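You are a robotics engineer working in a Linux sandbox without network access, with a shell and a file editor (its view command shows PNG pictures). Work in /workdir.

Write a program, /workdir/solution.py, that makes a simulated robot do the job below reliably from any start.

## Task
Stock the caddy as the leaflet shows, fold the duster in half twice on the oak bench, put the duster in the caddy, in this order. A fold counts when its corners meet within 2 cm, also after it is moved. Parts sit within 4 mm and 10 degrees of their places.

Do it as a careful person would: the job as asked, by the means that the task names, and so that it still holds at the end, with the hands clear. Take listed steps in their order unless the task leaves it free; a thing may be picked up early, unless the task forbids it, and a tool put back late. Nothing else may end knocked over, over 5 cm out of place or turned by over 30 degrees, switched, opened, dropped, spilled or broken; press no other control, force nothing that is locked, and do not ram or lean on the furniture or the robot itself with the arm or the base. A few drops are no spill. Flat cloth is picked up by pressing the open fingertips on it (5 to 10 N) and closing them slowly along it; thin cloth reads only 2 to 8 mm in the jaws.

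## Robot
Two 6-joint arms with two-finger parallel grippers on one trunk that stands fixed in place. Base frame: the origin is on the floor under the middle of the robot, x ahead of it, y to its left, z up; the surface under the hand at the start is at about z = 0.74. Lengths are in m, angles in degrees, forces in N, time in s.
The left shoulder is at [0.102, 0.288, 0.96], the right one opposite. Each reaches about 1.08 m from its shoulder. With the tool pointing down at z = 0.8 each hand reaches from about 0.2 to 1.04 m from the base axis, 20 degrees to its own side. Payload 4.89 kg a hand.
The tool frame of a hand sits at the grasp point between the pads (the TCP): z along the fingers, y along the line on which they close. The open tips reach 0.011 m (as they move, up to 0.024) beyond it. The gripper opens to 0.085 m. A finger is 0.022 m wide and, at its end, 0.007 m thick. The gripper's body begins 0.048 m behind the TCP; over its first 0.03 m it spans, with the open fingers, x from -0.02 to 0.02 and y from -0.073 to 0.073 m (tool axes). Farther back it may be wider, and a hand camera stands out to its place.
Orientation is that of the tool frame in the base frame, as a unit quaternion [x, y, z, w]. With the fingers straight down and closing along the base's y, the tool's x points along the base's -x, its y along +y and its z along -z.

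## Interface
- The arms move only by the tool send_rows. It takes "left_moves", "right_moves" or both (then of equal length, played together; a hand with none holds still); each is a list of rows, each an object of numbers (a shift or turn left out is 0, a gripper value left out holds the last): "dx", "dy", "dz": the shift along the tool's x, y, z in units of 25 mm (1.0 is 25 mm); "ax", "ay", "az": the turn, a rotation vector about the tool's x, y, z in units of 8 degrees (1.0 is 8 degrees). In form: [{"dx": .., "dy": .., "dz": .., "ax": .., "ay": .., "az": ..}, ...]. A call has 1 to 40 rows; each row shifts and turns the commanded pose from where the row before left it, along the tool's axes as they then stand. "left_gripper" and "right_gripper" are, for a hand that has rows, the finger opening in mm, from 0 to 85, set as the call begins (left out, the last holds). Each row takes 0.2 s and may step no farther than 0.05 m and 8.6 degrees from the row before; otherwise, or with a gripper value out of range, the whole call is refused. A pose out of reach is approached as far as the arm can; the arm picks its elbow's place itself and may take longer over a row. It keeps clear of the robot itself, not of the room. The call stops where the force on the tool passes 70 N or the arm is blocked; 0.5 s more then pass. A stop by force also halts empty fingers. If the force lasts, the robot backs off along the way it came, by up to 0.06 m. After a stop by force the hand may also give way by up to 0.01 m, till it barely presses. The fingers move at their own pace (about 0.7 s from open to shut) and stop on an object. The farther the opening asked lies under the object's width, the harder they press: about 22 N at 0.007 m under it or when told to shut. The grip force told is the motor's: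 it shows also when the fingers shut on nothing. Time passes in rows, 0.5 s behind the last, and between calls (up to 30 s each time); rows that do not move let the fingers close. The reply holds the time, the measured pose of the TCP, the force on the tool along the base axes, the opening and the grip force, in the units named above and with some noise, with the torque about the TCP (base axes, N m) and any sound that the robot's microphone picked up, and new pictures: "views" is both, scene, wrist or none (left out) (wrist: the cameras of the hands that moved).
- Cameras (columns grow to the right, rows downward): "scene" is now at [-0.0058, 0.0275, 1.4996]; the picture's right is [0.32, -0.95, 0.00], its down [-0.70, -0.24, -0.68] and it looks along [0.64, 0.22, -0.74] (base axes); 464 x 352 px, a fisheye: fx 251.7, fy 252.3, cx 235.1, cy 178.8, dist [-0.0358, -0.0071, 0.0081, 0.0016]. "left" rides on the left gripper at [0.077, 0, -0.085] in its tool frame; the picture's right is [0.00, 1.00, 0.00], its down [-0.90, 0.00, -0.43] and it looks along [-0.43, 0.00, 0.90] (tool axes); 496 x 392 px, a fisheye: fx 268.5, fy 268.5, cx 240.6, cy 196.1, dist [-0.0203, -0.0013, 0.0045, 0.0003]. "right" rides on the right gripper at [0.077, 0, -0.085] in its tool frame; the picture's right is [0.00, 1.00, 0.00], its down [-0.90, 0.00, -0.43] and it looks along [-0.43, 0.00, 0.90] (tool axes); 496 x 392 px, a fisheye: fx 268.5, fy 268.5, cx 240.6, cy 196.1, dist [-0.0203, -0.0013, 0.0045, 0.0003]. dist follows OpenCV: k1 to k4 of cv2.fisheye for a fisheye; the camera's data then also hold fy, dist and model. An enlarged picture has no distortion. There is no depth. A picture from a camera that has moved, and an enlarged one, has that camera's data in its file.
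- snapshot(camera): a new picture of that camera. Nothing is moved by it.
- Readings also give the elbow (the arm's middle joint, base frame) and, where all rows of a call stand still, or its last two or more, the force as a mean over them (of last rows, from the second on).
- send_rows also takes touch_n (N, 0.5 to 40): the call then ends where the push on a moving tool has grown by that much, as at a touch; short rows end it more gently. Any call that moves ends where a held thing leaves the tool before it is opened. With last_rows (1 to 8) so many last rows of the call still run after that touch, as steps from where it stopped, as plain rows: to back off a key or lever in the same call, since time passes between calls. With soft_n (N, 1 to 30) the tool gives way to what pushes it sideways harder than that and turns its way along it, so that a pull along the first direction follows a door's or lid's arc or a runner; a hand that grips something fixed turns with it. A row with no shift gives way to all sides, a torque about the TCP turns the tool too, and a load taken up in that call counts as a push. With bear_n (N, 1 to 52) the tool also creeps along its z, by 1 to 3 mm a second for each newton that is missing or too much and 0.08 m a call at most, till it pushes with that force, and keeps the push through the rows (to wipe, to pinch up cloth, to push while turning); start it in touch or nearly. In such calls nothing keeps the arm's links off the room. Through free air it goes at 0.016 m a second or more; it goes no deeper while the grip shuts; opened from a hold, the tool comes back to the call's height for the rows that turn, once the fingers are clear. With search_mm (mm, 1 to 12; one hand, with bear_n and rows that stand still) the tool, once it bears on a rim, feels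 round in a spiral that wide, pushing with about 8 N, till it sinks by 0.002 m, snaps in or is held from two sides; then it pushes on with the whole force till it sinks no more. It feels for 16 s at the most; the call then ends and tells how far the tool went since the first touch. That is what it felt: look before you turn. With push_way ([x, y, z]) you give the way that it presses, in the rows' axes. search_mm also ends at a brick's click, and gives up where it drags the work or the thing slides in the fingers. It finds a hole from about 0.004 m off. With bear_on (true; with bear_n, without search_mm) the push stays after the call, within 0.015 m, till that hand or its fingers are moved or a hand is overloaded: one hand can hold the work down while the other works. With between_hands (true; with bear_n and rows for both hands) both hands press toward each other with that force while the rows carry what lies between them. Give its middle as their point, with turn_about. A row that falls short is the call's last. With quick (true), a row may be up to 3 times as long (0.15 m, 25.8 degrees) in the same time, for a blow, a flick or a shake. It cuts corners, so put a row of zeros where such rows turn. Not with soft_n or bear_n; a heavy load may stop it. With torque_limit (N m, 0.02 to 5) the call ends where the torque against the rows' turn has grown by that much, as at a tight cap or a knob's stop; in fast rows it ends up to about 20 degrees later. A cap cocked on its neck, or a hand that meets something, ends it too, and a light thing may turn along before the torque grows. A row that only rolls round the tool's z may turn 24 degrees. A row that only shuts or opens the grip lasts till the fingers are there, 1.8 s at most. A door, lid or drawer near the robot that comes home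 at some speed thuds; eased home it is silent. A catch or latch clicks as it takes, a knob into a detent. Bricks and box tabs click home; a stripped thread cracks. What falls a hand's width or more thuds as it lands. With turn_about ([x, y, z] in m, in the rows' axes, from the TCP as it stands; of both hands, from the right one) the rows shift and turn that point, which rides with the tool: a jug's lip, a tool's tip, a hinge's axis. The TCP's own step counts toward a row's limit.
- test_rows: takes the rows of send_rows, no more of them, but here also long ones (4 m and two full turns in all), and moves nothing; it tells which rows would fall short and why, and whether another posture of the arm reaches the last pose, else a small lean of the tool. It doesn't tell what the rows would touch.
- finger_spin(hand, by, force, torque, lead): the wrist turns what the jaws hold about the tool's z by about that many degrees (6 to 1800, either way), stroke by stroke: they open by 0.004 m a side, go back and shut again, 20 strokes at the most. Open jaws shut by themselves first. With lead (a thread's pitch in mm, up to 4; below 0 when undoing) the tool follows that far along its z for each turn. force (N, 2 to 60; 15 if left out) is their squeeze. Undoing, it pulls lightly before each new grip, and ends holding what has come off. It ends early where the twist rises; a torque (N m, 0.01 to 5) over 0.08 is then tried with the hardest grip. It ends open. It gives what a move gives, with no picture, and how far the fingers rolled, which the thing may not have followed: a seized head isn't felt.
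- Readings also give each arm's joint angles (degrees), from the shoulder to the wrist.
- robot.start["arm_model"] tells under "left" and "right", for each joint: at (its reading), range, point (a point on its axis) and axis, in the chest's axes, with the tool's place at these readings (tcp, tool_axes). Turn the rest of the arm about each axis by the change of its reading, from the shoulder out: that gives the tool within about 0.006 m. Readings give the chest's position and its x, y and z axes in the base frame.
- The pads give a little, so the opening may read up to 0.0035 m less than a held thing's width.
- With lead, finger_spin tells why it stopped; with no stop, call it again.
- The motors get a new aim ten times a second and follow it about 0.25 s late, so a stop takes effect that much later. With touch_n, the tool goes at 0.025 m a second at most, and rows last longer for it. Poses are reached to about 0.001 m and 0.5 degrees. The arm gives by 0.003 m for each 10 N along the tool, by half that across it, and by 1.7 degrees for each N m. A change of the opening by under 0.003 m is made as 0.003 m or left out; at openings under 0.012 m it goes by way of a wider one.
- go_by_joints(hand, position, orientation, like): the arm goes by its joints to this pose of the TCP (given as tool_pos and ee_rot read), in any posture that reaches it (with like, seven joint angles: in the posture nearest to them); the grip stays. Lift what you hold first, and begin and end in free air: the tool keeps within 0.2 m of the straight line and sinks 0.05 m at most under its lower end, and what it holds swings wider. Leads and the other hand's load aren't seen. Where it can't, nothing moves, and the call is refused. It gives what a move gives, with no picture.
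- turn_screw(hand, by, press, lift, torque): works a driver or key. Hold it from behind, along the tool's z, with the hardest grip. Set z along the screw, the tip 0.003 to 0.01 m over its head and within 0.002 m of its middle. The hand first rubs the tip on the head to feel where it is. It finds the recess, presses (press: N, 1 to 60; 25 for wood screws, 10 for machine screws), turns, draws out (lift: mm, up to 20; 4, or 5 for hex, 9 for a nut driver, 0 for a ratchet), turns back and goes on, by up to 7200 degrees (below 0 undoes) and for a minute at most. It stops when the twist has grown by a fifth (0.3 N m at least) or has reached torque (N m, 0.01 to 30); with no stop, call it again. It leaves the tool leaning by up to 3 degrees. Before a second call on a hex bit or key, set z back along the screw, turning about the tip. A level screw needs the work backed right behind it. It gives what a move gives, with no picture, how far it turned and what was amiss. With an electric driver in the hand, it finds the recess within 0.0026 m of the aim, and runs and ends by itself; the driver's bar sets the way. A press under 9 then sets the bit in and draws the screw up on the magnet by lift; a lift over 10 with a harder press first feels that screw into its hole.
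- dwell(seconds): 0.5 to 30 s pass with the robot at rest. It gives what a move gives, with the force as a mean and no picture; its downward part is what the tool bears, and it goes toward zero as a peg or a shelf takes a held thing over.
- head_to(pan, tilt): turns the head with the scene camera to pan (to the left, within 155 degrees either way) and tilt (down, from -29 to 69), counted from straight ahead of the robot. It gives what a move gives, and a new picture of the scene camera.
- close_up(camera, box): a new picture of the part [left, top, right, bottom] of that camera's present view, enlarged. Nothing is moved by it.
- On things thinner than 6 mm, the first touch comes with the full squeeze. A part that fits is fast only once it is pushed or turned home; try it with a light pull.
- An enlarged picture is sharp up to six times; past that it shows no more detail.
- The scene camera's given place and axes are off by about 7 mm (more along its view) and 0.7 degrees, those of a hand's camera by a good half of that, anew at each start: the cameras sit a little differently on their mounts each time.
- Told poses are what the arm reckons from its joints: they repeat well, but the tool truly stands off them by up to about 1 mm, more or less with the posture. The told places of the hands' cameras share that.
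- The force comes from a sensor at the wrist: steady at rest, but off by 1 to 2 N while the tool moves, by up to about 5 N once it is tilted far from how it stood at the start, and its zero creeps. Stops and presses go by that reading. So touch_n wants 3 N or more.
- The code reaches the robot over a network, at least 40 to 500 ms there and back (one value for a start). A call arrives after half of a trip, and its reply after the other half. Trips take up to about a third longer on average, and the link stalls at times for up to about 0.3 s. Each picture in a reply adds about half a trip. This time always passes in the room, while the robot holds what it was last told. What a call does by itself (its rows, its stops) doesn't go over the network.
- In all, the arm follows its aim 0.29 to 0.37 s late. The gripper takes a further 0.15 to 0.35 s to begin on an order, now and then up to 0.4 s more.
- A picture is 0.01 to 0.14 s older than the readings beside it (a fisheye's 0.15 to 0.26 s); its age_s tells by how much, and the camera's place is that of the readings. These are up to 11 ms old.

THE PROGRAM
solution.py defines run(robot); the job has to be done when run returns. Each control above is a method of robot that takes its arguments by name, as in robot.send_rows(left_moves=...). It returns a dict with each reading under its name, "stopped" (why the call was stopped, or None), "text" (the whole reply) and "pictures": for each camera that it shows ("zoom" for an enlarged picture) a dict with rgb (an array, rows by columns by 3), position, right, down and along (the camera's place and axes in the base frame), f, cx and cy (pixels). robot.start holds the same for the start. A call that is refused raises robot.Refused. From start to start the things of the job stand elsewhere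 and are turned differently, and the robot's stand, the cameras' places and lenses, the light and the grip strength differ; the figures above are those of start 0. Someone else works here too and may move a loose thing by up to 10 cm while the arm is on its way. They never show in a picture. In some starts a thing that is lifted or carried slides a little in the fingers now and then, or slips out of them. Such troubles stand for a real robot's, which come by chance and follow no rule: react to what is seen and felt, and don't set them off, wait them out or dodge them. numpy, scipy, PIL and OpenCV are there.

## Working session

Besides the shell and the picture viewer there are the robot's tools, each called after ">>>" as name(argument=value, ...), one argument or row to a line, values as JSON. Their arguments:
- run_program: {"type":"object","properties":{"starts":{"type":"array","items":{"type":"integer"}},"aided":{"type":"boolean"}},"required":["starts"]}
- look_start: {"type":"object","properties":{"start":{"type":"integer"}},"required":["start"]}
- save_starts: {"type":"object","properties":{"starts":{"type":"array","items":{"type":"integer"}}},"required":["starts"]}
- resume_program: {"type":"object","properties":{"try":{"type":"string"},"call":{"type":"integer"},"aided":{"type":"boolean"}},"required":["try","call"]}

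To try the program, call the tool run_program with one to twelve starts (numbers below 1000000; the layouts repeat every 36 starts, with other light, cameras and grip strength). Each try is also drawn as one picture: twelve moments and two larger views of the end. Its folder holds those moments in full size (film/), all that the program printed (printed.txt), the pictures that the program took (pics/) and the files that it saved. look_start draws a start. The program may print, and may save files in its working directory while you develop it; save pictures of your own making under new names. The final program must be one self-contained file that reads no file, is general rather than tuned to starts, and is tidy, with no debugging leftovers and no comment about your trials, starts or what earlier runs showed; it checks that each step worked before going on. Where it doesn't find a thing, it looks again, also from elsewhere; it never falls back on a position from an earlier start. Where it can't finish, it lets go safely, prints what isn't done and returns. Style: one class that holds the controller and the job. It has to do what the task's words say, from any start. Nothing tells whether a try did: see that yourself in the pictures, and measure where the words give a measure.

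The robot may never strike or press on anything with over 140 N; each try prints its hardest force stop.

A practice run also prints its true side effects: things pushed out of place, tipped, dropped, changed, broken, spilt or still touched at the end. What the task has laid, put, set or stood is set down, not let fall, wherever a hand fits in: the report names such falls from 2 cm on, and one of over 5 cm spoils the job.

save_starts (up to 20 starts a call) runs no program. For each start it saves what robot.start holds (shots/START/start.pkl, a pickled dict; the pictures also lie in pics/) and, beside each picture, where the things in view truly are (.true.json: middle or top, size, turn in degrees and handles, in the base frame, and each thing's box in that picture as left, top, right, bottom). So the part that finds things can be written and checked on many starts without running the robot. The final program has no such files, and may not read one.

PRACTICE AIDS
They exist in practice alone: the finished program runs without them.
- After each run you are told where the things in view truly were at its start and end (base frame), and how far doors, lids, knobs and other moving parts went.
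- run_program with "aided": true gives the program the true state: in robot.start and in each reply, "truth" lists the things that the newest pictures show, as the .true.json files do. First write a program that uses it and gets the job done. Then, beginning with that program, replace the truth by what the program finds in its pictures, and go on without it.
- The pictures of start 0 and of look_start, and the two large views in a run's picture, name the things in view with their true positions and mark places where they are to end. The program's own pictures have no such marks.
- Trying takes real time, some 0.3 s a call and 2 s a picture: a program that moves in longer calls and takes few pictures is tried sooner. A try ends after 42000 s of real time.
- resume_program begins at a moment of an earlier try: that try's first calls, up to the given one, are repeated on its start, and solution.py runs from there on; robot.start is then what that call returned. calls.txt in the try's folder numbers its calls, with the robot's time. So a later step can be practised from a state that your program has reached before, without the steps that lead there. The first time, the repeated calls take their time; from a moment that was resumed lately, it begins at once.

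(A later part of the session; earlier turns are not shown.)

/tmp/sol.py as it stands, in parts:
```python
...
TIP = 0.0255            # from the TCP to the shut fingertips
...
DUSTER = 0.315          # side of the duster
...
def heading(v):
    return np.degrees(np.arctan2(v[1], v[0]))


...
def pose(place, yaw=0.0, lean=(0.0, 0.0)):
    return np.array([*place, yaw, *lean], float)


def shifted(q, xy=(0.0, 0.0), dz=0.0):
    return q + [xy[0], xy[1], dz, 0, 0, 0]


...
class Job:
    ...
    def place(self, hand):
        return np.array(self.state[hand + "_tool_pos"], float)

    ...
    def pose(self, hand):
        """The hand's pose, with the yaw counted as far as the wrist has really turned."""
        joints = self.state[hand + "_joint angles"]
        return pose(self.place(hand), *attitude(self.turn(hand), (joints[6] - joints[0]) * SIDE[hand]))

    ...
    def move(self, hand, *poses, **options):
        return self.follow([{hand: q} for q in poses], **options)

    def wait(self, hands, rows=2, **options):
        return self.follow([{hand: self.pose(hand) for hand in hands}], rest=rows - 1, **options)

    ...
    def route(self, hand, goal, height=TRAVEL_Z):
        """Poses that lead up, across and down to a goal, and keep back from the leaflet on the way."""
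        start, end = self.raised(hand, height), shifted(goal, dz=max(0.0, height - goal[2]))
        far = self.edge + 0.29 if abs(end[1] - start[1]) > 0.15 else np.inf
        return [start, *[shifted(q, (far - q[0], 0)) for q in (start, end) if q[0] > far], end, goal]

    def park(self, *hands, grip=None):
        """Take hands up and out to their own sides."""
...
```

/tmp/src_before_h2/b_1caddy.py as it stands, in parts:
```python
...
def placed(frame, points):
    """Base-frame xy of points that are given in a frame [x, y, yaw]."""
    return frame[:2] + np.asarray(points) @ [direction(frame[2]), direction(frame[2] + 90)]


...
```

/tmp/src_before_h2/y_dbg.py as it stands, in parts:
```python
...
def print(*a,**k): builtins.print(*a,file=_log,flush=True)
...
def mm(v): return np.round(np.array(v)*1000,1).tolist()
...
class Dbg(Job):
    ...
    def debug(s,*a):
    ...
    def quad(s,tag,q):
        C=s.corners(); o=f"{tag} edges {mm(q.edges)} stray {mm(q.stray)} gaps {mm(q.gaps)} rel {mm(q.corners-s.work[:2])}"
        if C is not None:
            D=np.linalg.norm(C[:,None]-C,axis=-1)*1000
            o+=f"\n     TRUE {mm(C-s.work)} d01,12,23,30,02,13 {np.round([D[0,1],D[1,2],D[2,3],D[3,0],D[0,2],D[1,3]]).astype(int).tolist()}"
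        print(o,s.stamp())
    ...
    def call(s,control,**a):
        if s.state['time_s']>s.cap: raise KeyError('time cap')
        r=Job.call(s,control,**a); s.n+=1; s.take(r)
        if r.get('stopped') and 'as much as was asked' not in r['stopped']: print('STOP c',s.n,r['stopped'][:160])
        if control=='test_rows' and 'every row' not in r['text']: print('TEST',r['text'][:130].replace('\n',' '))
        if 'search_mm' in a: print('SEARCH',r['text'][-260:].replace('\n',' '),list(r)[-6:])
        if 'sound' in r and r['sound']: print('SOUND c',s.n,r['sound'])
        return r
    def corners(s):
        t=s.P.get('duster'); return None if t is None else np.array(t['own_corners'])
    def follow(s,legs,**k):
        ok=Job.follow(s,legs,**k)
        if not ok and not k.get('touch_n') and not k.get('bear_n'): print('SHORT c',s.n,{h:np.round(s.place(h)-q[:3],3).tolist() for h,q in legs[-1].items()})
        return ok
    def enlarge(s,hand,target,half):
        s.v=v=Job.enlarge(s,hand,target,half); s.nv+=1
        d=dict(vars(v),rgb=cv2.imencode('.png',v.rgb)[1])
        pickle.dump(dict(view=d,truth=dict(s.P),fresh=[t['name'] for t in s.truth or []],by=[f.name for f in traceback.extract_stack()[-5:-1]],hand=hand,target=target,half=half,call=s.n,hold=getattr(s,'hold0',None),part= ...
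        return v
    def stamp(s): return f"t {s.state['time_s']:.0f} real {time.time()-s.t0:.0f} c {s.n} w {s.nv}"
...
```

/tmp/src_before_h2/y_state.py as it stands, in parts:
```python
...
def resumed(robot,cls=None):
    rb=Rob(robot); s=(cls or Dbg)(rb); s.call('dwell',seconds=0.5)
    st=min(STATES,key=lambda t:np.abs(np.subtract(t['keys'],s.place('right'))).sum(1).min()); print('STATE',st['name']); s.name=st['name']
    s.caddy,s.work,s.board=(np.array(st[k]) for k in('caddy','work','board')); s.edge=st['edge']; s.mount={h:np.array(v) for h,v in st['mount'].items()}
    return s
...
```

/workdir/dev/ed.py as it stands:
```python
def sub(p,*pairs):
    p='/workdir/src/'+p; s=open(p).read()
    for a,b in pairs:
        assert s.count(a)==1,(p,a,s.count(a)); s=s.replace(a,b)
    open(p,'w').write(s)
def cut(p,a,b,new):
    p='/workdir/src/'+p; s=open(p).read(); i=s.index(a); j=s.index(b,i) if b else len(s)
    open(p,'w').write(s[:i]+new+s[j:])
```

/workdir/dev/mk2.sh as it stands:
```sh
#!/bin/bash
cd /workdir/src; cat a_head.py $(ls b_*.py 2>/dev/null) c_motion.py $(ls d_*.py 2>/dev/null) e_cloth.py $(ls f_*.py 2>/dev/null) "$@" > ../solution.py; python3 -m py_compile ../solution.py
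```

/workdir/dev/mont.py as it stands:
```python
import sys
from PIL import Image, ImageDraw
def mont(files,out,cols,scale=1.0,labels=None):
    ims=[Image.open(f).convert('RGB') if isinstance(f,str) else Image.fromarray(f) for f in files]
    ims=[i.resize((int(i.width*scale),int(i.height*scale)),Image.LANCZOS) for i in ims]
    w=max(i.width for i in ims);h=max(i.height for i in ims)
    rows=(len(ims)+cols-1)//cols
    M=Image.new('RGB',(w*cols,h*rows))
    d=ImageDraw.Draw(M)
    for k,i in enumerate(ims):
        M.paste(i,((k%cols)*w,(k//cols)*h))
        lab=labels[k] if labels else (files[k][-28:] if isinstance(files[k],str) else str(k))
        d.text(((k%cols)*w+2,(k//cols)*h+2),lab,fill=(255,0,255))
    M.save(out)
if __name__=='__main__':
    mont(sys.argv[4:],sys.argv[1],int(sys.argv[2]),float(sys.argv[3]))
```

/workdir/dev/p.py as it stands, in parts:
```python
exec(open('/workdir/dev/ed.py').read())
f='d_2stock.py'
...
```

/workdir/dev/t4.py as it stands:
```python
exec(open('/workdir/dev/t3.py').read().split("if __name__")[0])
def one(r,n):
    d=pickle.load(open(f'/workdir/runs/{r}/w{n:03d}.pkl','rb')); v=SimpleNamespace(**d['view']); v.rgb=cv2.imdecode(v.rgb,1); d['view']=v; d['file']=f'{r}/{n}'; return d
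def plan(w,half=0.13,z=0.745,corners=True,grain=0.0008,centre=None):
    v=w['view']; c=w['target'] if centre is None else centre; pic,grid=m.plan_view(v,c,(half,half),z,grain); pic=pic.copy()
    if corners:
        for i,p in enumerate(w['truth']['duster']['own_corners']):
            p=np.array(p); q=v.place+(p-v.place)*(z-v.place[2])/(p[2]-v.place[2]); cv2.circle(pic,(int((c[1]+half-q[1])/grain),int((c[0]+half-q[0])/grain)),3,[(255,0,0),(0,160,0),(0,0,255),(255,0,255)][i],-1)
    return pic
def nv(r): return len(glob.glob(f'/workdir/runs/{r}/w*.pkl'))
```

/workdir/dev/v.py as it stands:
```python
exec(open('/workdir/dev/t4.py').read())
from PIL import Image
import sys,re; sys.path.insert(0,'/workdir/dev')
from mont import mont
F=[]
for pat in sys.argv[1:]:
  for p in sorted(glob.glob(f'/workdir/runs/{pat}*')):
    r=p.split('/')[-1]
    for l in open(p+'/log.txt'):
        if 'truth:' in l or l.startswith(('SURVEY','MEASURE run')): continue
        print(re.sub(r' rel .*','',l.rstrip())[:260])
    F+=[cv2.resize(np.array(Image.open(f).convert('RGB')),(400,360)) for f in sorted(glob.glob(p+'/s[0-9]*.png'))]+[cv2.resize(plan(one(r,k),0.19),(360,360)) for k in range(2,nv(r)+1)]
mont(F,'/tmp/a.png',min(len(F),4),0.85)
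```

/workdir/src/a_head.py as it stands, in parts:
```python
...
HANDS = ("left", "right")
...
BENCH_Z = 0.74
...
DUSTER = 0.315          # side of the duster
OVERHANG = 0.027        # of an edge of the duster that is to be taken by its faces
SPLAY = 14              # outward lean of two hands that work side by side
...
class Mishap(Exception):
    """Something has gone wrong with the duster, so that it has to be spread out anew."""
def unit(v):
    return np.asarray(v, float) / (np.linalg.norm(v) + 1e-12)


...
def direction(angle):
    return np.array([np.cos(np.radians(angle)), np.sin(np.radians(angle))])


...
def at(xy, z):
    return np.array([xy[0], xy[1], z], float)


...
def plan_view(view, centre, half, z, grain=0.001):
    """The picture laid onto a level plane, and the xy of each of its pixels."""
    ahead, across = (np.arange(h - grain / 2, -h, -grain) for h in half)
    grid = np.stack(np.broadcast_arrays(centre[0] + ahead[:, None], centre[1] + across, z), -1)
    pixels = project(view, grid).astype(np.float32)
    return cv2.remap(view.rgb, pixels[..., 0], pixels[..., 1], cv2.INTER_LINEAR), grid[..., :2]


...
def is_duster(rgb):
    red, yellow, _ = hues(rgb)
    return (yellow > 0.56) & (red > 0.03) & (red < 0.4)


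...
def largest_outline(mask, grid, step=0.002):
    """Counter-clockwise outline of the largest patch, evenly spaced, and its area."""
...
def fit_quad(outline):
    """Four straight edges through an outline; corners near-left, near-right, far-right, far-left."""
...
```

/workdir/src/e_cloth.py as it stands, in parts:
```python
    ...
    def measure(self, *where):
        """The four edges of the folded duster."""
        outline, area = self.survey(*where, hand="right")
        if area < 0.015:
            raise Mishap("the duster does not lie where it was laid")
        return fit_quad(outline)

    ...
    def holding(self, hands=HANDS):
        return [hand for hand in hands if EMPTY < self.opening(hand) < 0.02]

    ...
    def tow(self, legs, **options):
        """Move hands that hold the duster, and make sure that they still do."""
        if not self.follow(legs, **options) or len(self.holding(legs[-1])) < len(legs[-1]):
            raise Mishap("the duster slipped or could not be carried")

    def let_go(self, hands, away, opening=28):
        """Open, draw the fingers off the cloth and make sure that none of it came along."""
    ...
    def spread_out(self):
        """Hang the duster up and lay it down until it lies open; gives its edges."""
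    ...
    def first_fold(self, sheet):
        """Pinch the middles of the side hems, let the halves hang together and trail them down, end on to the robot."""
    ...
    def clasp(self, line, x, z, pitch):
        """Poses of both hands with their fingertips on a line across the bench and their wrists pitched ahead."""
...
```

```bash
cd /workdir
cat > /tmp/e.py <<'E'
exec(open('/workdir/dev/ed.py').read())
sub('a_head.py',("OVERHANG = 0.027 ","OVERHANG = 0.021 "))
E
cat dev/ed.py; python /tmp/e.py; cat >> src/e_cloth.py <<'E'

    def take_overhang(self, quad):
        """Take the edge that juts over the bench's front by its faces; gives the line of the fingertips and their bite."""
        left, right = quad.corners[:2]
        line = np.array([[self.edge, left[1] - 0.02], [self.edge, right[1] + 0.02]])

        def under(x, z, opening):
            """Poses with the lower fingertips there."""
            jaw = opening / 2000 * direction(-PITCH) + opening ** 2 / 1e6 * direction(-PITCH - 90)
            return self.clasp(line, x + jaw[0], z + jaw[1], PITCH)

        self.park(*HANDS)
        wide = self.clasp(line + [[0, 0.12], [0, -0.12]], 0.0, 0.2, 0)
        way = [wide, self.clasp(line, -0.01, 0.1, PITCH / 2), under(-0.04, 0.0, 56), under(-0.035, -0.026, 56)]
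        if not (self.follow(way, grip=56) and self.follow([under(-0.006, -0.026, 56)], step=0.006, touch_n=6)):
            raise Mishap("the hands did not get under the duster")
        self.debug("JAWS")
        self.follow([under(-0.005, 0.004, 56), under(0.0, 0.007, 56)], step=0.006)
        self.debug("JAWS")
        for opening in (42, 28, 14, 0):
            self.follow([under(0.001, 0.008, opening)], step=0.004, grip=opening, rest=1)
        self.debug("JAWS")
        if len(self.holding()) < 2:
            raise Mishap("the edge of the duster was not caught")
        return line, self.edge - (left[0] + right[0]) / 2 - 0.003

    def second_fold(self, strip):
        """Lift the near end of the strip, draw the far end up to half way and lay the one on the other."""
        line, bite = self.take_overhang(strip)
        way = [(-0.015, 0.05, PITCH), (-0.04, 0.11, PITCH / 2), (-0.05, 0.16, 0), (-0.03, 0.14, 0)]
        self.tow([self.clasp(line, *stop) for stop in way], step=0.015, rest=2)
        self.debug("HANG")
        target = at(line.mean(0) + [0.15, 0], BENCH_Z + 0.002)
        picture, grid = plan_view(self.enlarge("right", target, (0.09, 0.13, 0)), target, (0.09, 0.13), target[2])
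        outline, area = largest_outline(is_duster(picture), grid)
        if area < 0.005:
            raise Mishap("the far end of the duster is not where it should be")
        far = fit_quad(outline).corners[[3, 2]]
        self.debug("FAR", far - [self.edge, line[:, 1].mean()], "bite", bite)
        ends = far.mean(0) - [bite, 0] + np.outer([0.5, -0.5], unit(far[0] - far[1])) * np.linalg.norm(line[0] - line[1])
        way = [(0.3, 0.11, 5), (0.65, 0.065, 12), (0.9, 0.03, 18), (1, 0.013, 20)]
        start = line - [0.03, 0]
        self.tow([self.clasp(start + t * (ends - start), 0, z, pitch) for t, z, pitch in way], step=0.012, rest=1)
        self.debug("LAID")
        self.let_go(HANDS, np.array([1, 0]), 18)
        return self.measure((-0.1, line[:, 1].mean() - self.work[1]), (0.14, 0.14), 0.36, 0.004)

    def stow(self, packet):
        """Hang the packet by its crease and draw it over the caddy's near wall into the well."""
        line, bite = self.take_overhang(packet)
        way = [(-0.01, 0.05, PITCH), (0.0, 0.13, PITCH / 2), (0.02, 0.17, 0)]
        self.tow([self.clasp(line, *stop) for stop in way], step=0.015, rest=2)
        self.debug("HANG")
        half = (line[0] - line[1])[1] / 2
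        rim = placed(self.caddy, [[0, half], [0, -half]])
        way = [(-0.175, 0.17, 0), (-0.16, 0.15, 0), (-0.1, 0.105, 0), (-0.04, 0.06, -8), (0.03, 0.024, -15)]
        self.tow([self.clasp(rim, *way[0])], step=0.025, rest=2)
        self.debug("HANG")
        self.tow([self.clasp(rim, *stop) for stop in way[1:]], step=0.012, rest=1)
        self.debug("LAID")
        self.let_go(HANDS, np.array([0, 0]), 20)
        centre = placed(self.caddy, [-0.027, 0])
        return self.measure(centre - self.work[:2], (0.097, 0.11), 0.36, 0.01)
E
sed -i 's/^SPLAY = 14 .*/&\nPITCH = -40             # of hands that reach under an overhang/' src/a_head.py
cat > src/z5.py <<'E'
def run(robot):
    s=resumed(robot); s.cap=s.state['time_s']+300
    try:
        strip=s.first_fold(s.spread_out()); print('edge',s.edge,'work',s.work,'c',s.n)
        packet=s.second_fold(strip)
        s.stow(packet); print('DONE',s.stamp())
    except Exception: print(traceback.format_exc())
E
sed -n 1,79p src/b_1caddy.py; bash dev/mk2.sh y_dbg.py y_state.py z5.py
```

```text
def sub(p,*pairs):
    p='/workdir/src/'+p; s=open(p).read()
    for a,b in pairs:
        assert s.count(a)==1,(p,a,s.count(a)); s=s.replace(a,b)
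    open(p,'w').write(s)
def cut(p,a,b,new):
    p='/workdir/src/'+p; s=open(p).read(); i=s.index(a); j=s.index(b,i) if b else len(s)
    open(p,'w').write(s[:i]+new+s[j:])


CADDY = np.array([0.264, 0.212])     # along and across its own axes
CADDY_Z = 0.77
HOLE_Z = 0.7685                      # where the chamfer of a hole ends
HOLES = np.array([[0.102, 0.076], [0.102, 0.024], [0.102, -0.030], [0.102, -0.078]])
HOLE_RADII = np.array([0.01275, 0.01375, 0.01475, 0.00975])
HOLE_DEPTH = 0.016
WELL = np.array([-0.027, 0.0])
WELL_SIDE = 0.198


def placed(frame, points):
    """Base-frame xy of points that are given in a frame [x, y, yaw]."""
    return frame[:2] + np.asarray(points) @ [direction(frame[2]), direction(frame[2] + 90)]


def rectangle(frame, size):
    return placed(frame, np.array([[1, 1], [-1, 1], [-1, -1], [1, -1]]) * size / 2)


def match_caddy(view, centre, half, grain=0.002):
    """Frame of the pale tray with its rim, its shaded well and its row of holes, and how well it matches."""
    def fine(levels):
        return np.float32(levels - cv2.GaussianBlur(levels, (0, 0), 6))

    picture, grid = plan_view(view, centre, half, CADDY_Z, grain)
    blue = fine(np.log(picture[..., 2] + 20.0)).clip(-0.2, 0.2)
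    steps = np.arange(0.18, -0.181, -grain)
    around = np.stack(np.meshgrid(steps, steps, indexing="ij"), -1)
    best = (0.0, None)
    for yaw in np.arange(-45, 46, 1.5):
        own = placed(np.array([0, 0, -yaw]), around)
        beyond = (np.abs(own) > CADDY / 2).any(-1)
        in_hole = (np.linalg.norm(own[..., None, :] - HOLES, axis=-1) < HOLE_RADII).any(-1)
        from_wall = (WELL_SIDE / 2 - np.abs(own - WELL)).min(-1)
        shade = np.select([beyond, in_hole, from_wall > 0], [0, 0.5, np.interp(from_wall, [0.003, 0.015], [0.5, 0.9])], 1)
        _, score, _, (column, row) = cv2.minMaxLoc(cv2.matchTemplate(blue, fine(shade), cv2.TM_CCORR_NORMED))
        if score > best[0]:
            best = (score, np.r_[grid[row, column] - 0.179, yaw])
    return best[::-1]


def fit_hole(view, centre, radius):
    """Middle of the dark round hole near centre; None if there is none."""
    picture, grid = plan_view(view, centre, (radius + 0.02,) * 2, HOLE_Z)
    reach = int(radius * 1000) + 4
    disc = np.hypot(*np.indices((2 * reach + 1,) * 2) - reach) > radius * 1000
    column, row = cv2.minMaxLoc(cv2.matchTemplate(picture[..., 1], np.uint8(disc), cv2.TM_CCOEFF_NORMED))[3]
    centre = grid[row + reach, column + reach]
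    light = cv2.GaussianBlur(np.log(view.rgb.mean(-1) + 8), (0, 0), 1)
    rays = direction(np.arange(0, 360, 6)).T
    for slack in (0.004, 0.002):
        steps = radius + np.arange(-slack, slack, 0.0001)
        points = centre + rays[:, None] * steps[:, None]
        pixels = project(view, np.dstack([points, np.full(points.shape[:2], HOLE_Z)]))
        rise = gaussian_filter1d(map_coordinates(light, pixels.T[::-1], order=1).T, 4, order=1)
        rim = points[np.arange(len(rays)), rise.argmax(1)]
        fit = least_squares(lambda p: (np.hypot(*(rim - p[:2]).T) - p[2]) * 1000, [*centre, radius],
                            loss="cauchy", f_scale=0.4)
        centre = fit.x[:2]
    round_enough = np.mean(np.abs(fit.fun) < 0.8) > 0.7 and abs(fit.x[2] - radius) < 0.0015
    return centre if round_enough and np.median(rise.max(1)) > 0.006 else None


def remounted(view, error):
    """The view from a camera that is shifted and turned by error, along its own axes."""
    return SimpleNamespace(**dict(vars(view), place=view.place + view.axes @ error[:3],
                                  axes=view.axes @ Rotation.from_rotvec(error[3:]).as_matrix()))


def front_edge(views, centre):
    """The x of the step in colour that runs across the bench and stays in place from view to view."""
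    steps = []
    for view in views:
        picture, grid = plan_view(view, centre, (0.16, 0.2), BENCH_Z)
        slope = gaussian_filter1d(np.log(picture + 8.0), 2, axis=0, order=1)
        steps.append(np.abs(np.median(slope, axis=1)).sum(-1))
    return grid[np.argmax(np.min(steps, axis=0)), 0, 0]
```

>>> resume_program(
  try="028_start202",
  call=72,
  aided=true,
)

```text
start 202: the program ran to its end; ended at 304 s after 61 calls; force stops 0; side effects: duster is still touched; picture: runs/039_start202/film.png
truly, at the start (base frame, m): stubby brush middle [0.493, 0.339, 0.786], turned 45.0 degrees; air puffer middle [0.668, 0.241, 0.795], turned -75.0 degrees; cleaner bottle middle [0.543, 0.32, 0.785], turned -101.0 degrees; swab tube middle [0.654, 0.387, 0.783], turned -114.0 degrees; duster middle [0.606, -0.007, 0.757], its own corners [[0.545, -0.045, 0.741], [0.492, 0.009, 0.744], [0.672, -0.014, 0.741], [0.618, -0.083, 0.746]], 25% lying open; oak bench top [0.678, -0.02, 0.74], turned -90.0 degrees; caddy top [0.521, -0.325, 0.746], turned -90.0 degrees; caddy middle [0.548, -0.325, 0.755], turned -90.0 degrees; cleaning job board middle [0.548, 0.315, 0.744], turned -90.0 degrees; leaflet middle [0.863, 0.05, 0.873], turned -95.0 degrees
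truly, at the end (base frame, m): stubby brush middle [0.493, 0.339, 0.786], turned 45.0 degrees; air puffer middle [0.668, 0.241, 0.795], turned -75.0 degrees; cleaner bottle middle [0.543, 0.32, 0.785], turned -101.0 degrees; swab tube middle [0.654, 0.387, 0.783], turned -114.0 degrees; duster middle [0.439, -0.013, 0.744], its own corners [[0.503, 0.067, 0.757], [0.511, 0.071, 0.744], [0.501, 0.068, 0.743], [0.498, 0.065, 0.741]], 26% lying open; oak bench top [0.678, -0.02, 0.74], turned -90.0 degrees; caddy top [0.521, -0.325, 0.746], turned -90.0 degrees; cleaning job board middle [0.548, 0.315, 0.744], turned -90.0 degrees; caddy middle [0.548, -0.325, 0.755], turned -90.0 degrees
```

```bash
cd /workdir && python dev/v.py 039_
```

```text
STATE 028_start202
SHEET edges [317.0, 315.7, 319.3, 313.9] stray 4.9 gaps [4.5, 2.4, 1.5, 6.4]
     TRUE [[149.4, -159.6, 14.0], [-159.6, -141.6, 1.0], [-139.6, 173.4, 1.0], [165.4, 152.4, 6.0]] d01,12,23,30,02,13 [310, 316, 306, 313, 441, 438] t 183 real 5 c 3 w 1
PINCH {'left': ([19.1, 147.1], 86, 2.9, 134), 'right': ([1.1, -130.5], 86, 2.6, 138)} ['left', 'right'] t 201 real 46 c 8 w 1
HANG [[14, -23, -164], [0, -19, -168], [22, 295, -166], [35, 291, -160]] D [15, 315, 15, 315, 318, 312] c 10
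HANG [[-24, -11, -164], [-19, 1, -167], [295, -3, -167], [290, -16, -162]] D [13, 314, 15, 314, 319, 310] c 12
LAID [[-19, 138, -42], [-19, 143, -33], [298, 143, -28], [293, 140, -30]] D [10, 317, 6, 312, 317, 312] c 14
MEASURE first_fold edges [157.8, 318.9, 160.7, 312.7] stray 5.8 gaps [3.3, 1.5, 0.7, 4.3]
     TRUE [[-190.6, 37.4, -11.0], [-191.6, 42.4, -2.0], [124.4, 42.4, 4.0], [120.4, 39.4, 2.0]] d01,12,23,30,02,13 [10, 316, 5, 311, 315, 312] t 232 real 124 c 20 w 2
edge 0.35861560242464363 work [0.5266 0.0126 0.74  ] c 20
JAWS [[-10, 133, -22], [-24, 139, -5], [293, 140, -4], [288, 137, -6]] [ 0.3595 -0.0854  0.7478] [0.3608 0.0447 0.7492]
JAWS [[-12, 132, -27], [-12, 130, -1], [286, 140, -38], [281, 137, -40]] [ 0.366  -0.0852  0.7816] [0.3662 0.0448 0.7813]
JAWS [[8, 130, -11], [-4, 128, 5], [302, 144, -23], [298, 140, -25]] [ 0.3435 -0.0855  0.7673] [0.3434 0.044  0.768 ]
HANG [[1, 132, -14], [1, 129, 5], [175, 150, -160], [172, 147, -162]] D [19, 241, 5, 227, 228, 240] c 36
FAR [[ 0.1484  0.0889]
 [ 0.157  -0.0655]] bite 0.017177449122338987
LAID [[-14, 130, -13], [-7, 127, 4], [-2, 137, -32], [-5, 134, -34]] D [19, 38, 5, 23, 24, 39] c 39
MEASURE second_fold edges [161.8, 160.8, 157.7, 162.8] stray 3.3 gaps [3.8, 1.5, 1.2, 1.3]
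     TRUE [[-16.6, 47.4, 19.0], [-5.6, 51.4, 3.0], [-21.6, 51.4, 3.0], [-24.6, 48.4, 1.0]] d01,12,23,30,02,13 [20, 16, 5, 20, 17, 19] t 281 real 246 c 45 w 4
JAWS [[149, 149, 10], [158, 153, -6], [143, 153, -6], [140, 150, -8]] [ 0.3603 -0.0855  0.7485] [0.3611 0.0491 0.7481]
JAWS [[142, 148, -22], [151, 152, -38], [136, 152, -38], [133, 149, -40]] [ 0.3667 -0.0852  0.781 ] [0.3666 0.0484 0.7815]
JAWS [[159, 152, -10], [167, 156, -23], [157, 153, -24], [154, 150, -26]] [ 0.344  -0.0854  0.767 ] [0.3431 0.0486 0.7677]
Traceback (most recent call last):
  File "solution.py", line 1378, in run
    s.stow(packet); print('DONE',s.stamp())
    ~~~~~~^^^^^^^^
  File "solution.py", line 1248, in stow
    line, bite = self.take_overhang(packet)
                 ~~~~~~~~~~~~~~~~~~^^^^^^^^
  File "solution.py", line 1222, in take_overhang
    raise Mishap("the edge of the duster was not caught")
<run_path>.Mishap: the edge of the duster was not caught
```

View /tmp/a.png

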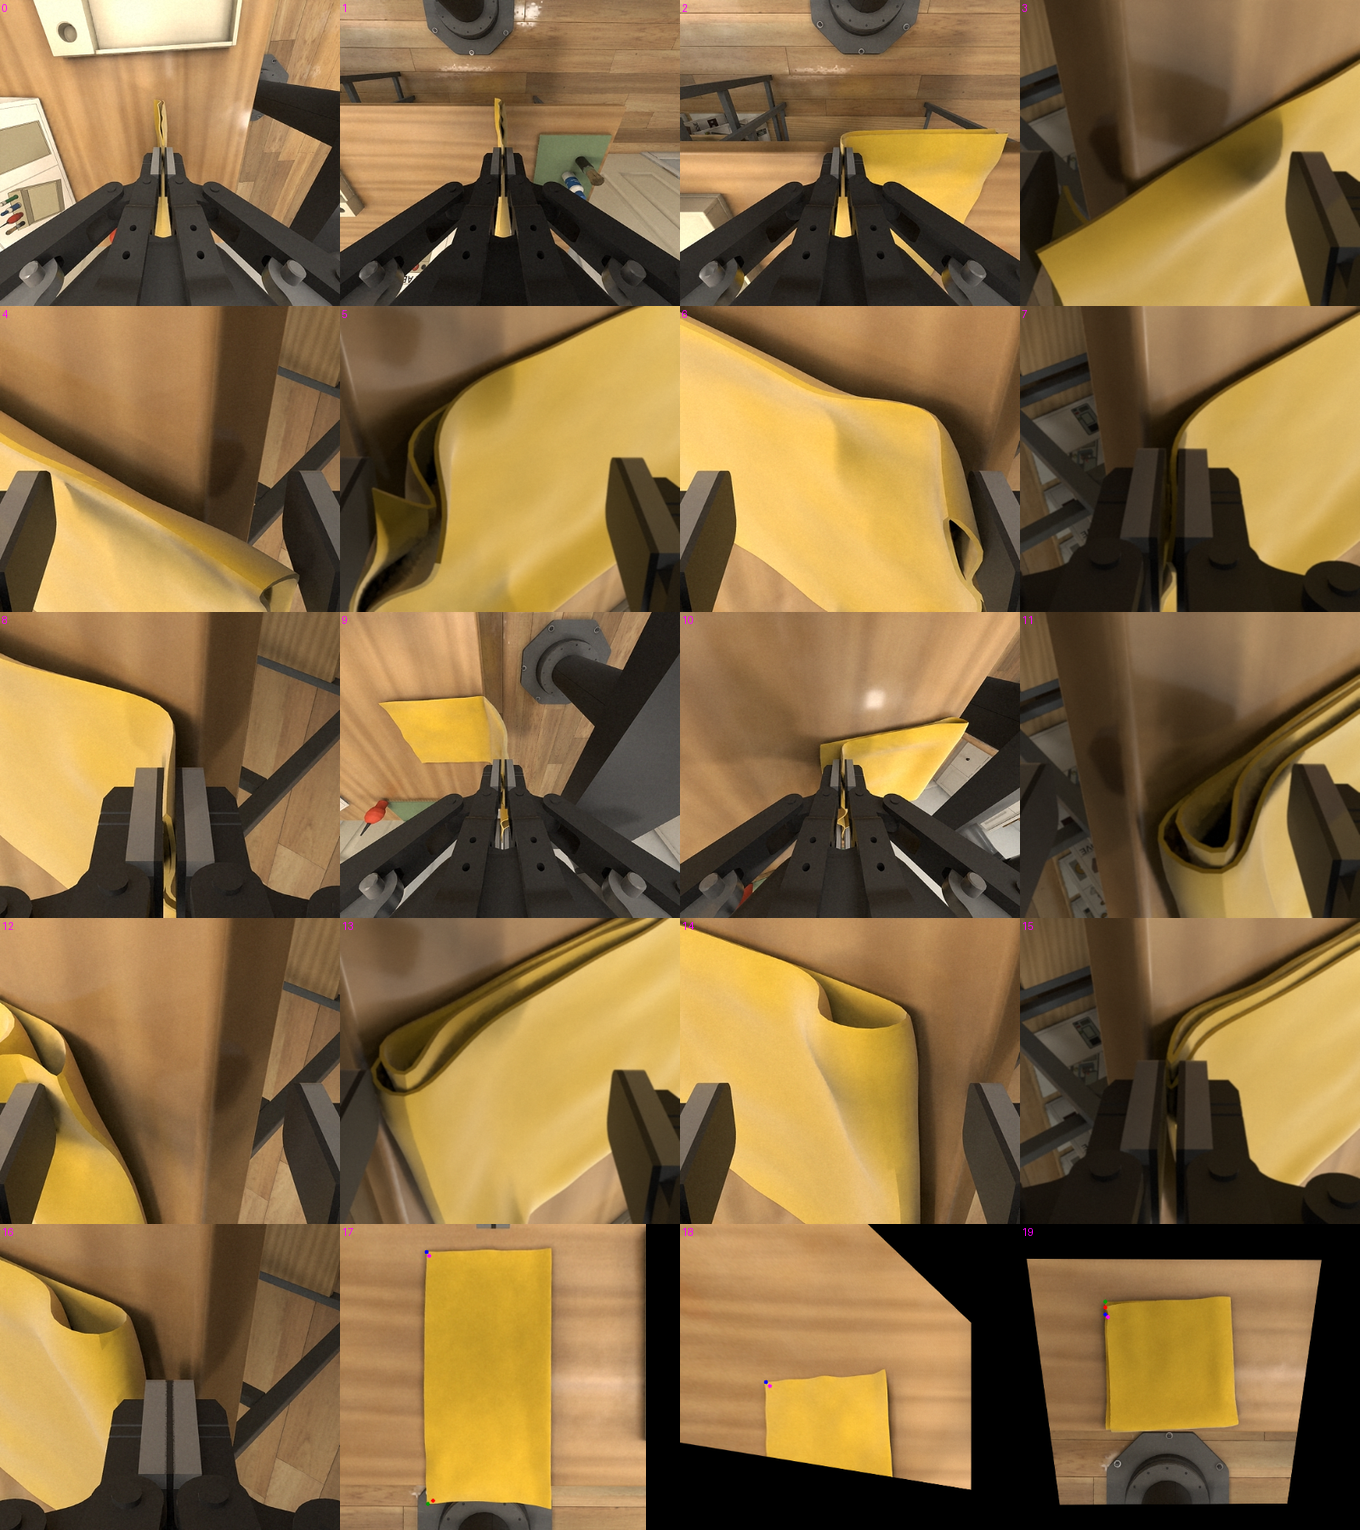

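```bash
cd /workdir
for r in runs/028_*; do grep -A1 SHEET $r/log.txt | grep TRUE | tail -1 | python -c "
import sys,re,ast
l=sys.stdin.read(); C=ast.literal_eval(l[l.index('[['):l.index(']]')+2]); C.sort(); print('$r',[(round(c[0]),round(c[2])) for c in C])"; done
cat > src/z7.py <<'E'
def run(robot):
    s=resumed(robot); s.cap=s.state['time_s']+300
    try:
        C=s.corners(); print(mm(C-s.work)); c=C[0,:2]; inn=unit(C[:,:2].mean(0)-c); h='right'
        s.park('left')
        for f,rest in ((8,3),(25,10)):
            s.move(h,*s.route(h,pose(at(c+inn*0.03,BENCH_Z+TIP+0.008),heading(inn)+90-180)),grip=0)
            s.move(h,pose(at(c+inn*0.008,BENCH_Z+TIP+0.004),heading(inn)+90-180),step=0.005)
            s.wait([h],rest+2,bear_n=f); print(f,mm(s.corners()-s.work),s.place(h),s.state['right_wrist_force'])
            s.move(h,shifted(s.pose(h),dz=0.06),rest=3); s.call('close_up',camera=h,box=[160,160,320,290]); print('after',mm(s.corners()-s.work))
        s.call('dwell',seconds=10); s.call('close_up',camera=h,box=[160,160,320,290]); print('after',mm(s.corners()-s.work))
    except Exception: print(traceback.format_exc())
E
bash dev/mk2.sh y_dbg.py y_state.py z7.py
```

```text
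runs/028_start180 [(-161, 1), (-132, 15), (151, 12), (166, 8)]
runs/028_start181 [(-140, 1), (-135, 1), (118, 8), (119, 17)]
runs/028_start184 [(-160, 1), (-135, 1), (116, 3), (141, 20)]
runs/028_start185 [(-159, 1), (-150, 1), (114, 6), (122, 25)]
runs/028_start187 [(-144, 1), (-136, 13), (159, 16), (168, 5)]
runs/028_start191 [(-142, 1), (-141, 5), (111, 9), (124, 20)]
runs/028_start199 [(-138, 13), (-107, 2), (111, 9), (121, 22)]
runs/028_start200 [(-139, 1), (-137, 10), (170, 1), (170, 9)]
runs/028_start201 [(-144, 1), (-139, 4), (110, 6), (119, 19)]
runs/028_start202 [(-160, 1), (-140, 1), (149, 14), (165, 6)]
runs/028_start203 [(-141, 1), (-139, 10), (106, 3), (118, 19)]
runs/028_start210 [(-111, 1), (-109, 1), (117, 3), (121, 10)]
```

>>> resume_program(
  try="028_start202",
  call=72,
  aided=true,
)

```text
start 202: the program ran to its end; ended at 216 s after 16 calls; force stops 0; side effects: none; picture: runs/040_start202/film.png
truly, at the start (base frame, m): stubby brush middle [0.493, 0.339, 0.786], turned 45.0 degrees; air puffer middle [0.668, 0.241, 0.795], turned -75.0 degrees; cleaner bottle middle [0.543, 0.32, 0.785], turned -101.0 degrees; swab tube middle [0.654, 0.387, 0.783], turned -114.0 degrees; duster middle [0.606, -0.007, 0.757], its own corners [[0.545, -0.045, 0.741], [0.492, 0.009, 0.744], [0.672, -0.014, 0.741], [0.618, -0.083, 0.746]], 25% lying open; oak bench top [0.678, -0.02, 0.74], turned -90.0 degrees; caddy top [0.521, -0.325, 0.746], turned -90.0 degrees; caddy middle [0.548, -0.325, 0.755], turned -90.0 degrees; cleaning job board middle [0.548, 0.315, 0.744], turned -90.0 degrees; leaflet middle [0.863, 0.05, 0.873], turned -95.0 degrees
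truly, at the end (base frame, m): stubby brush middle [0.493, 0.339, 0.786], turned 45.0 degrees; air puffer middle [0.668, 0.241, 0.795], turned -75.0 degrees; cleaner bottle middle [0.543, 0.32, 0.785], turned -101.0 degrees; swab tube middle [0.654, 0.387, 0.783], turned -114.0 degrees; duster middle [0.532, 0.02, 0.741], its own corners [[0.683, -0.147, 0.748], [0.367, -0.129, 0.741], [0.387, 0.186, 0.741], [0.692, 0.165, 0.746]], 100% lying open; oak bench top [0.678, -0.02, 0.74], turned -90.0 degrees; caddy top [0.521, -0.325, 0.746], turned -90.0 degrees; caddy middle [0.548, -0.325, 0.755], turned -90.0 degrees; leaflet middle [0.863, 0.05, 0.873], turned -95.0 degrees; cleaning job board middle [0.548, 0.315, 0.744], turned -90.0 degrees
```

```bash
cd /workdir && cat runs/040_*/log.txt
```

```text
STATE 028_start202
[[149.4, -159.6, 14.0], [-159.6, -141.6, 1.0], [-139.6, 173.4, 1.0], [165.4, 152.4, 6.0]]
8 [[157.4, -159.6, 0.0], [-159.6, -141.6, 1.0], [-139.6, 173.4, 1.0], [165.4, 152.4, 6.0]] [ 0.6711 -0.1409  0.7652] [-2.0, -0.8, 7.7]
after [[155.4, -159.6, 8.0], [-159.6, -141.6, 1.0], [-139.6, 173.4, 1.0], [165.4, 152.4, 6.0]]
25 [[158.4, -159.6, 0.0], [-159.6, -141.6, 1.0], [-139.6, 173.4, 1.0], [165.4, 152.4, 6.0]] [ 0.671  -0.1408  0.7648] [-6.0, -2.3, 24.7]
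SHORT c 11 {'right': [-0.0, -0.0, -0.011]}
after [[156.4, -159.6, 8.0], [-159.6, -141.6, 1.0], [-139.6, 173.4, 1.0], [165.4, 152.4, 6.0]]
after [[156.4, -159.6, 8.0], [-159.6, -141.6, 1.0], [-139.6, 173.4, 1.0], [165.4, 152.4, 6.0]]
```

```bash
cd /workdir
cat > /tmp/e.py <<'E'
exec(open('/workdir/dev/ed.py').read())
cut('e_cloth.py','    def take_overhang','    def stow','''    def take_overhang(self, quad):
        """Take the edge that juts over the bench's front by its faces; gives the line of the grips and their depth."""
        left, right = quad.corners[:2]
        line = np.array([left, right]) + np.outer([0.014, -0.017], unit(right - left))
        jut = self.edge - line[:, 0].max()
        bite = min(0.019, (jut - 0.004) / np.sin(np.radians(-PITCH)))
        self.debug("JUT", self.edge - line[:, 0], bite)
        if not 0.011 < jut < 0.04:
            raise Mishap("the duster does not jut over the bench's edge as it should")

        def under(rise, opening, back=0.0, down=0.0):
            """Poses with the lower pads under the edge when that has been bent up by so many degrees."""
            x, z = jut * direction(180 - rise) + [jut - back, -down] + bite * direction(-PITCH - 90)
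            x = min(x, jut - 0.004) if z < 0.003 else x
            jaw = opening / 2000 * direction(-PITCH) + opening ** 2 / 1e6 * direction(-PITCH - 90)
            return self.clasp(line, x + jaw[0], z + jaw[1], PITCH)

        self.park(*HANDS)
        wide = self.clasp(line + [[0, 0.12], [0, -0.12]], 0.02, 0.2, 0)
        way = [wide, self.clasp(line, 0.01, 0.1, PITCH / 2), under(0, 68, 0.025), under(-40, 68, 0.025, 0.005)]
        if not (self.follow(way, grip=68) and self.follow([under(-40, 68, 0, 0.005)], step=0.006, touch_n=6)):
            raise Mishap("the hands did not get under the duster")
        self.debug("JAWS")
        self.follow([under(rise, 68) for rise in range(-40, 61, 20)], step=0.005)
        self.debug("JAWS")
        for opening in (51, 34, 17, 0):
            self.follow([shifted_all(under(60, opening), 0.002)], step=0.005, grip=opening, rest=1)
        self.debug("JAWS")
        if len(self.holding()) < 2:
            raise Mishap("the edge of the duster was not caught")
        return line, bite

    def second_fold(self, strip):
        """Lift the near end of the strip, draw the far end up to half way and lay the one on the other."""
        line, bite = self.take_overhang(strip)
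        height, target = 0.175, at([self.edge + 0.15, line[:, 1].mean()], BENCH_Z + 0.003)
        self.tow([self.clasp(line, 0.005, 0.05, PITCH), self.clasp(line, -0.015, 0.115, PITCH / 2)], step=0.015)
        for _ in range(3):
            self.tow([self.clasp(line, -0.025, height, 0)], step=0.012, rest=2)
            picture, grid = plan_view(self.enlarge("left", target, (0.09, 0.13, 0)), target, (0.09, 0.13), target[2])
            outline, area = largest_outline(is_duster(picture), grid)
            if area < 0.004:
                raise Mishap("the far end of the duster is not where it should be")
            corner = fit_quad(outline).corners[3]
            excess = corner[0] - (self.edge - 0.026 + DUSTER / 2)
            self.debug("FAR", corner - self.work[:2], "excess", excess, "bite", bite)
            if excess < 0.004:
                break
            height += excess
        self.debug("HANG")
        x, y = corner - strip.corners[0] - [bite, 0]
        way = [(0, 0.145, 0), (0.3, 0.11, 5), (0.65, 0.065, 12), (0.9, 0.03, 18), (1, 0.013, 20)]
        self.tow([self.clasp(line + [0, y], t * x, z, pitch) for t, z, pitch in way], step=0.012, rest=1)
        self.debug("LAID")
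        self.let_go(HANDS, np.array([1, 0]), 18)
        return self.measure((-0.11, line[:, 1].mean() - self.work[1]), (0.14, 0.14), 0.36, 0.004)

''')
sub('e_cloth.py',('[shifted_all(under(60, opening), 0.002)]','[under(60, opening, 0, -0.002)]'),
 ('way = [(-0.01, 0.05, PITCH), (0.0, 0.13, PITCH / 2), (0.02, 0.17, 0)]','way = [(0.015, 0.05, PITCH), (0.035, 0.12, PITCH / 2), (0.05, 0.18, 0)]'))
E
python /tmp/e.py; bash dev/mk2.sh y_dbg.py y_state.py z5.py
```

```text
(no output)
```

>>> resume_program(
  try="028_start202",
  call=72,
  aided=true,
)

```text
start 202: the program ran to its end; ended at 239 s after 25 calls; force stops 0; side effects: duster is still touched; picture: runs/041_start202/film.png
truly, at the start (base frame, m): stubby brush middle [0.493, 0.339, 0.786], turned 45.0 degrees; air puffer middle [0.668, 0.241, 0.795], turned -75.0 degrees; cleaner bottle middle [0.543, 0.32, 0.785], turned -101.0 degrees; swab tube middle [0.654, 0.387, 0.783], turned -114.0 degrees; duster middle [0.606, -0.007, 0.757], its own corners [[0.545, -0.045, 0.741], [0.492, 0.009, 0.744], [0.672, -0.014, 0.741], [0.618, -0.083, 0.746]], 25% lying open; oak bench top [0.678, -0.02, 0.74], turned -90.0 degrees; caddy top [0.521, -0.325, 0.746], turned -90.0 degrees; caddy middle [0.548, -0.325, 0.755], turned -90.0 degrees; cleaning job board middle [0.548, 0.315, 0.744], turned -90.0 degrees; leaflet middle [0.863, 0.05, 0.873], turned -95.0 degrees
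truly, at the end (base frame, m): stubby brush middle [0.493, 0.339, 0.786], turned 45.0 degrees; air puffer middle [0.668, 0.241, 0.795], turned -75.0 degrees; cleaner bottle middle [0.543, 0.32, 0.785], turned -101.0 degrees; swab tube middle [0.654, 0.387, 0.783], turned -114.0 degrees; duster middle [0.494, -0.023, 0.742], its own corners [[0.337, 0.049, 0.73], [0.336, 0.055, 0.739], [0.653, 0.053, 0.744], [0.649, 0.047, 0.742]], 49% lying open; oak bench top [0.678, -0.02, 0.74], turned -90.0 degrees; caddy top [0.521, -0.325, 0.746], turned -90.0 degrees; cleaning job board middle [0.548, 0.315, 0.744], turned -90.0 degrees; caddy middle [0.548, -0.325, 0.755], turned -90.0 degrees
```

```bash
cd /workdir && python dev/v.py 041_
```

```text
STATE 028_start202
SHEET edges [316.9, 315.7, 319.3, 313.9] stray 4.8 gaps [4.4, 2.6, 1.2, 6.4]
     TRUE [[149.4, -159.6, 14.0], [-159.6, -141.6, 1.0], [-139.6, 173.4, 1.0], [165.4, 152.4, 6.0]] d01,12,23,30,02,13 [310, 316, 306, 313, 441, 438] t 183 real 5 c 3 w 1
PINCH {'left': ([19.1, 147.1], 86, 2.6, 133), 'right': ([1.1, -130.5], 86, 2.6, 138)} ['left', 'right'] t 197 real 32 c 8 w 1
HANG [[9, -23, -164], [-2, -20, -168], [23, 294, -166], [38, 289, -159]] D [12, 315, 17, 313, 317, 312] c 10
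HANG [[-23, -14, -164], [-19, -2, -167], [297, 0, -166], [290, -19, -160]] D [13, 316, 21, 313, 320, 310] c 12
LAID [[-19, 137, -42], [-19, 142, -34], [298, 141, -29], [294, 135, -31]] D [9, 317, 7, 313, 317, 313] c 14
MEASURE first_fold edges [158.3, 318.8, 160.8, 313.8] stray 5.6 gaps [2.9, 0.8, 0.9, 4.9]
     TRUE [[-189.6, 37.4, -10.0], [-190.6, 42.4, -1.0], [126.4, 40.4, 4.0], [122.4, 34.4, 2.0]] d01,12,23,30,02,13 [10, 317, 7, 312, 316, 313] t 228 real 111 c 20 w 2
edge 0.35861560242464363 work [0.5266 0.0126 0.74  ] c 20
JUT [0.0182 0.022 ] 0.019
Traceback (most recent call last):
  File "solution.py", line 1388, in run
    packet=s.second_fold(strip)
  File "solution.py", line 1234, in second_fold
    line, bite = self.take_overhang(strip)
                 ~~~~~~~~~~~~~~~~~~^^^^^^^
  File "solution.py", line 1221, in take_overhang
    raise Mishap("the hands did not get under the duster")
<run_path>.Mishap: the hands did not get under the duster
```

View /tmp/a.png

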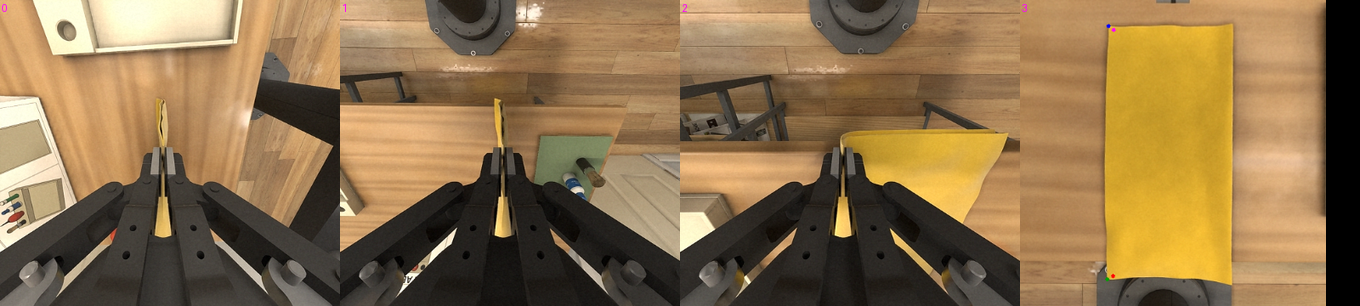

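```bash
cd /workdir && tail -4 runs/041_start202/calls.txt | cut -c1-900; ls runs/041_start202 runs/041_start202/film | head -50
```

```text
94 228.5 s close_up
95 232.5 s send_rows
96 237.6 s send_rows
97 238.9 s send_rows
runs/041_start202:
calls.txt
film
film.png
log.txt
pics
printed.txt
s01_HANG.png
s02_HANG.png
s03_LAID.png
solution.py
w001.pkl
w002.pkl

runs/041_start202/film:
00_179s.png
01_179s.png
02_189s.png
03_189s.png
04_200s.png
05_200s.png
06_214s.png
07_214s.png
08_228s.png
09_228s.png
10_239s.png
11_239s.png
```

```bash
cd /workdir && cat > /tmp/e.py <<'E'
exec(open('/workdir/dev/ed.py').read())
sub('y_dbg.py',("        return ok\n","        elif not ok and k.get('touch_n') and len(legs[-1])==2: print('TOUCH2 c',s.n,{h:(mm(s.place(h)-q[:3]),s.state[h+'_wrist_force']) for h,q in legs[-1].items()},s.state['stopped'])\n        return ok\n"))
sub('e_cloth.py',("""        if not (self.follow(way, grip=68) and self.follow([under(-40, 68, 0, 0.005)], step=0.006, touch_n=6)):
            raise Mishap("the hands did not get under the duster")
""","""        if not self.follow(way, grip=68):
            raise Mishap("the hands did not get under the duster")
        self.follow([under(-40, 68, 0, 0.005)], step=0.006, touch_n=6)
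"""))
E
python /tmp/e.py; bash dev/mk2.sh y_dbg.py y_state.py z5.py
```

```text
(no output)
```

>>> resume_program(
  try="028_start202",
  call=72,
  aided=true,
)

```text
start 202: the program ran to its end; ended at 337 s after 76 calls; force stops 0; side effects: none; picture: runs/042_start202/film.png
truly, at the start (base frame, m): stubby brush middle [0.493, 0.339, 0.786], turned 45.0 degrees; air puffer middle [0.668, 0.241, 0.795], turned -75.0 degrees; cleaner bottle middle [0.543, 0.32, 0.785], turned -101.0 degrees; swab tube middle [0.654, 0.387, 0.783], turned -114.0 degrees; duster middle [0.606, -0.007, 0.757], its own corners [[0.545, -0.045, 0.741], [0.492, 0.009, 0.744], [0.672, -0.014, 0.741], [0.618, -0.083, 0.746]], 25% lying open; oak bench top [0.678, -0.02, 0.74], turned -90.0 degrees; caddy top [0.521, -0.325, 0.746], turned -90.0 degrees; caddy middle [0.548, -0.325, 0.755], turned -90.0 degrees; cleaning job board middle [0.548, 0.315, 0.744], turned -90.0 degrees; leaflet middle [0.863, 0.05, 0.873], turned -95.0 degrees
truly, at the end (base frame, m): stubby brush middle [0.493, 0.339, 0.786], turned 45.0 degrees; air puffer middle [0.668, 0.241, 0.795], turned -75.0 degrees; cleaner bottle middle [0.543, 0.32, 0.785], turned -101.0 degrees; swab tube middle [0.654, 0.387, 0.783], turned -114.0 degrees; duster middle [0.539, -0.327, 0.75], its own corners [[0.473, -0.255, 0.747], [0.462, -0.257, 0.747], [0.464, -0.247, 0.747], [0.462, -0.253, 0.752]], 27% lying open; oak bench top [0.678, -0.02, 0.74], turned -90.0 degrees; caddy top [0.521, -0.325, 0.746], turned -90.0 degrees; caddy middle [0.548, -0.325, 0.755], turned -90.0 degrees; cleaning job board middle [0.548, 0.315, 0.744], turned -90.0 degrees
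```

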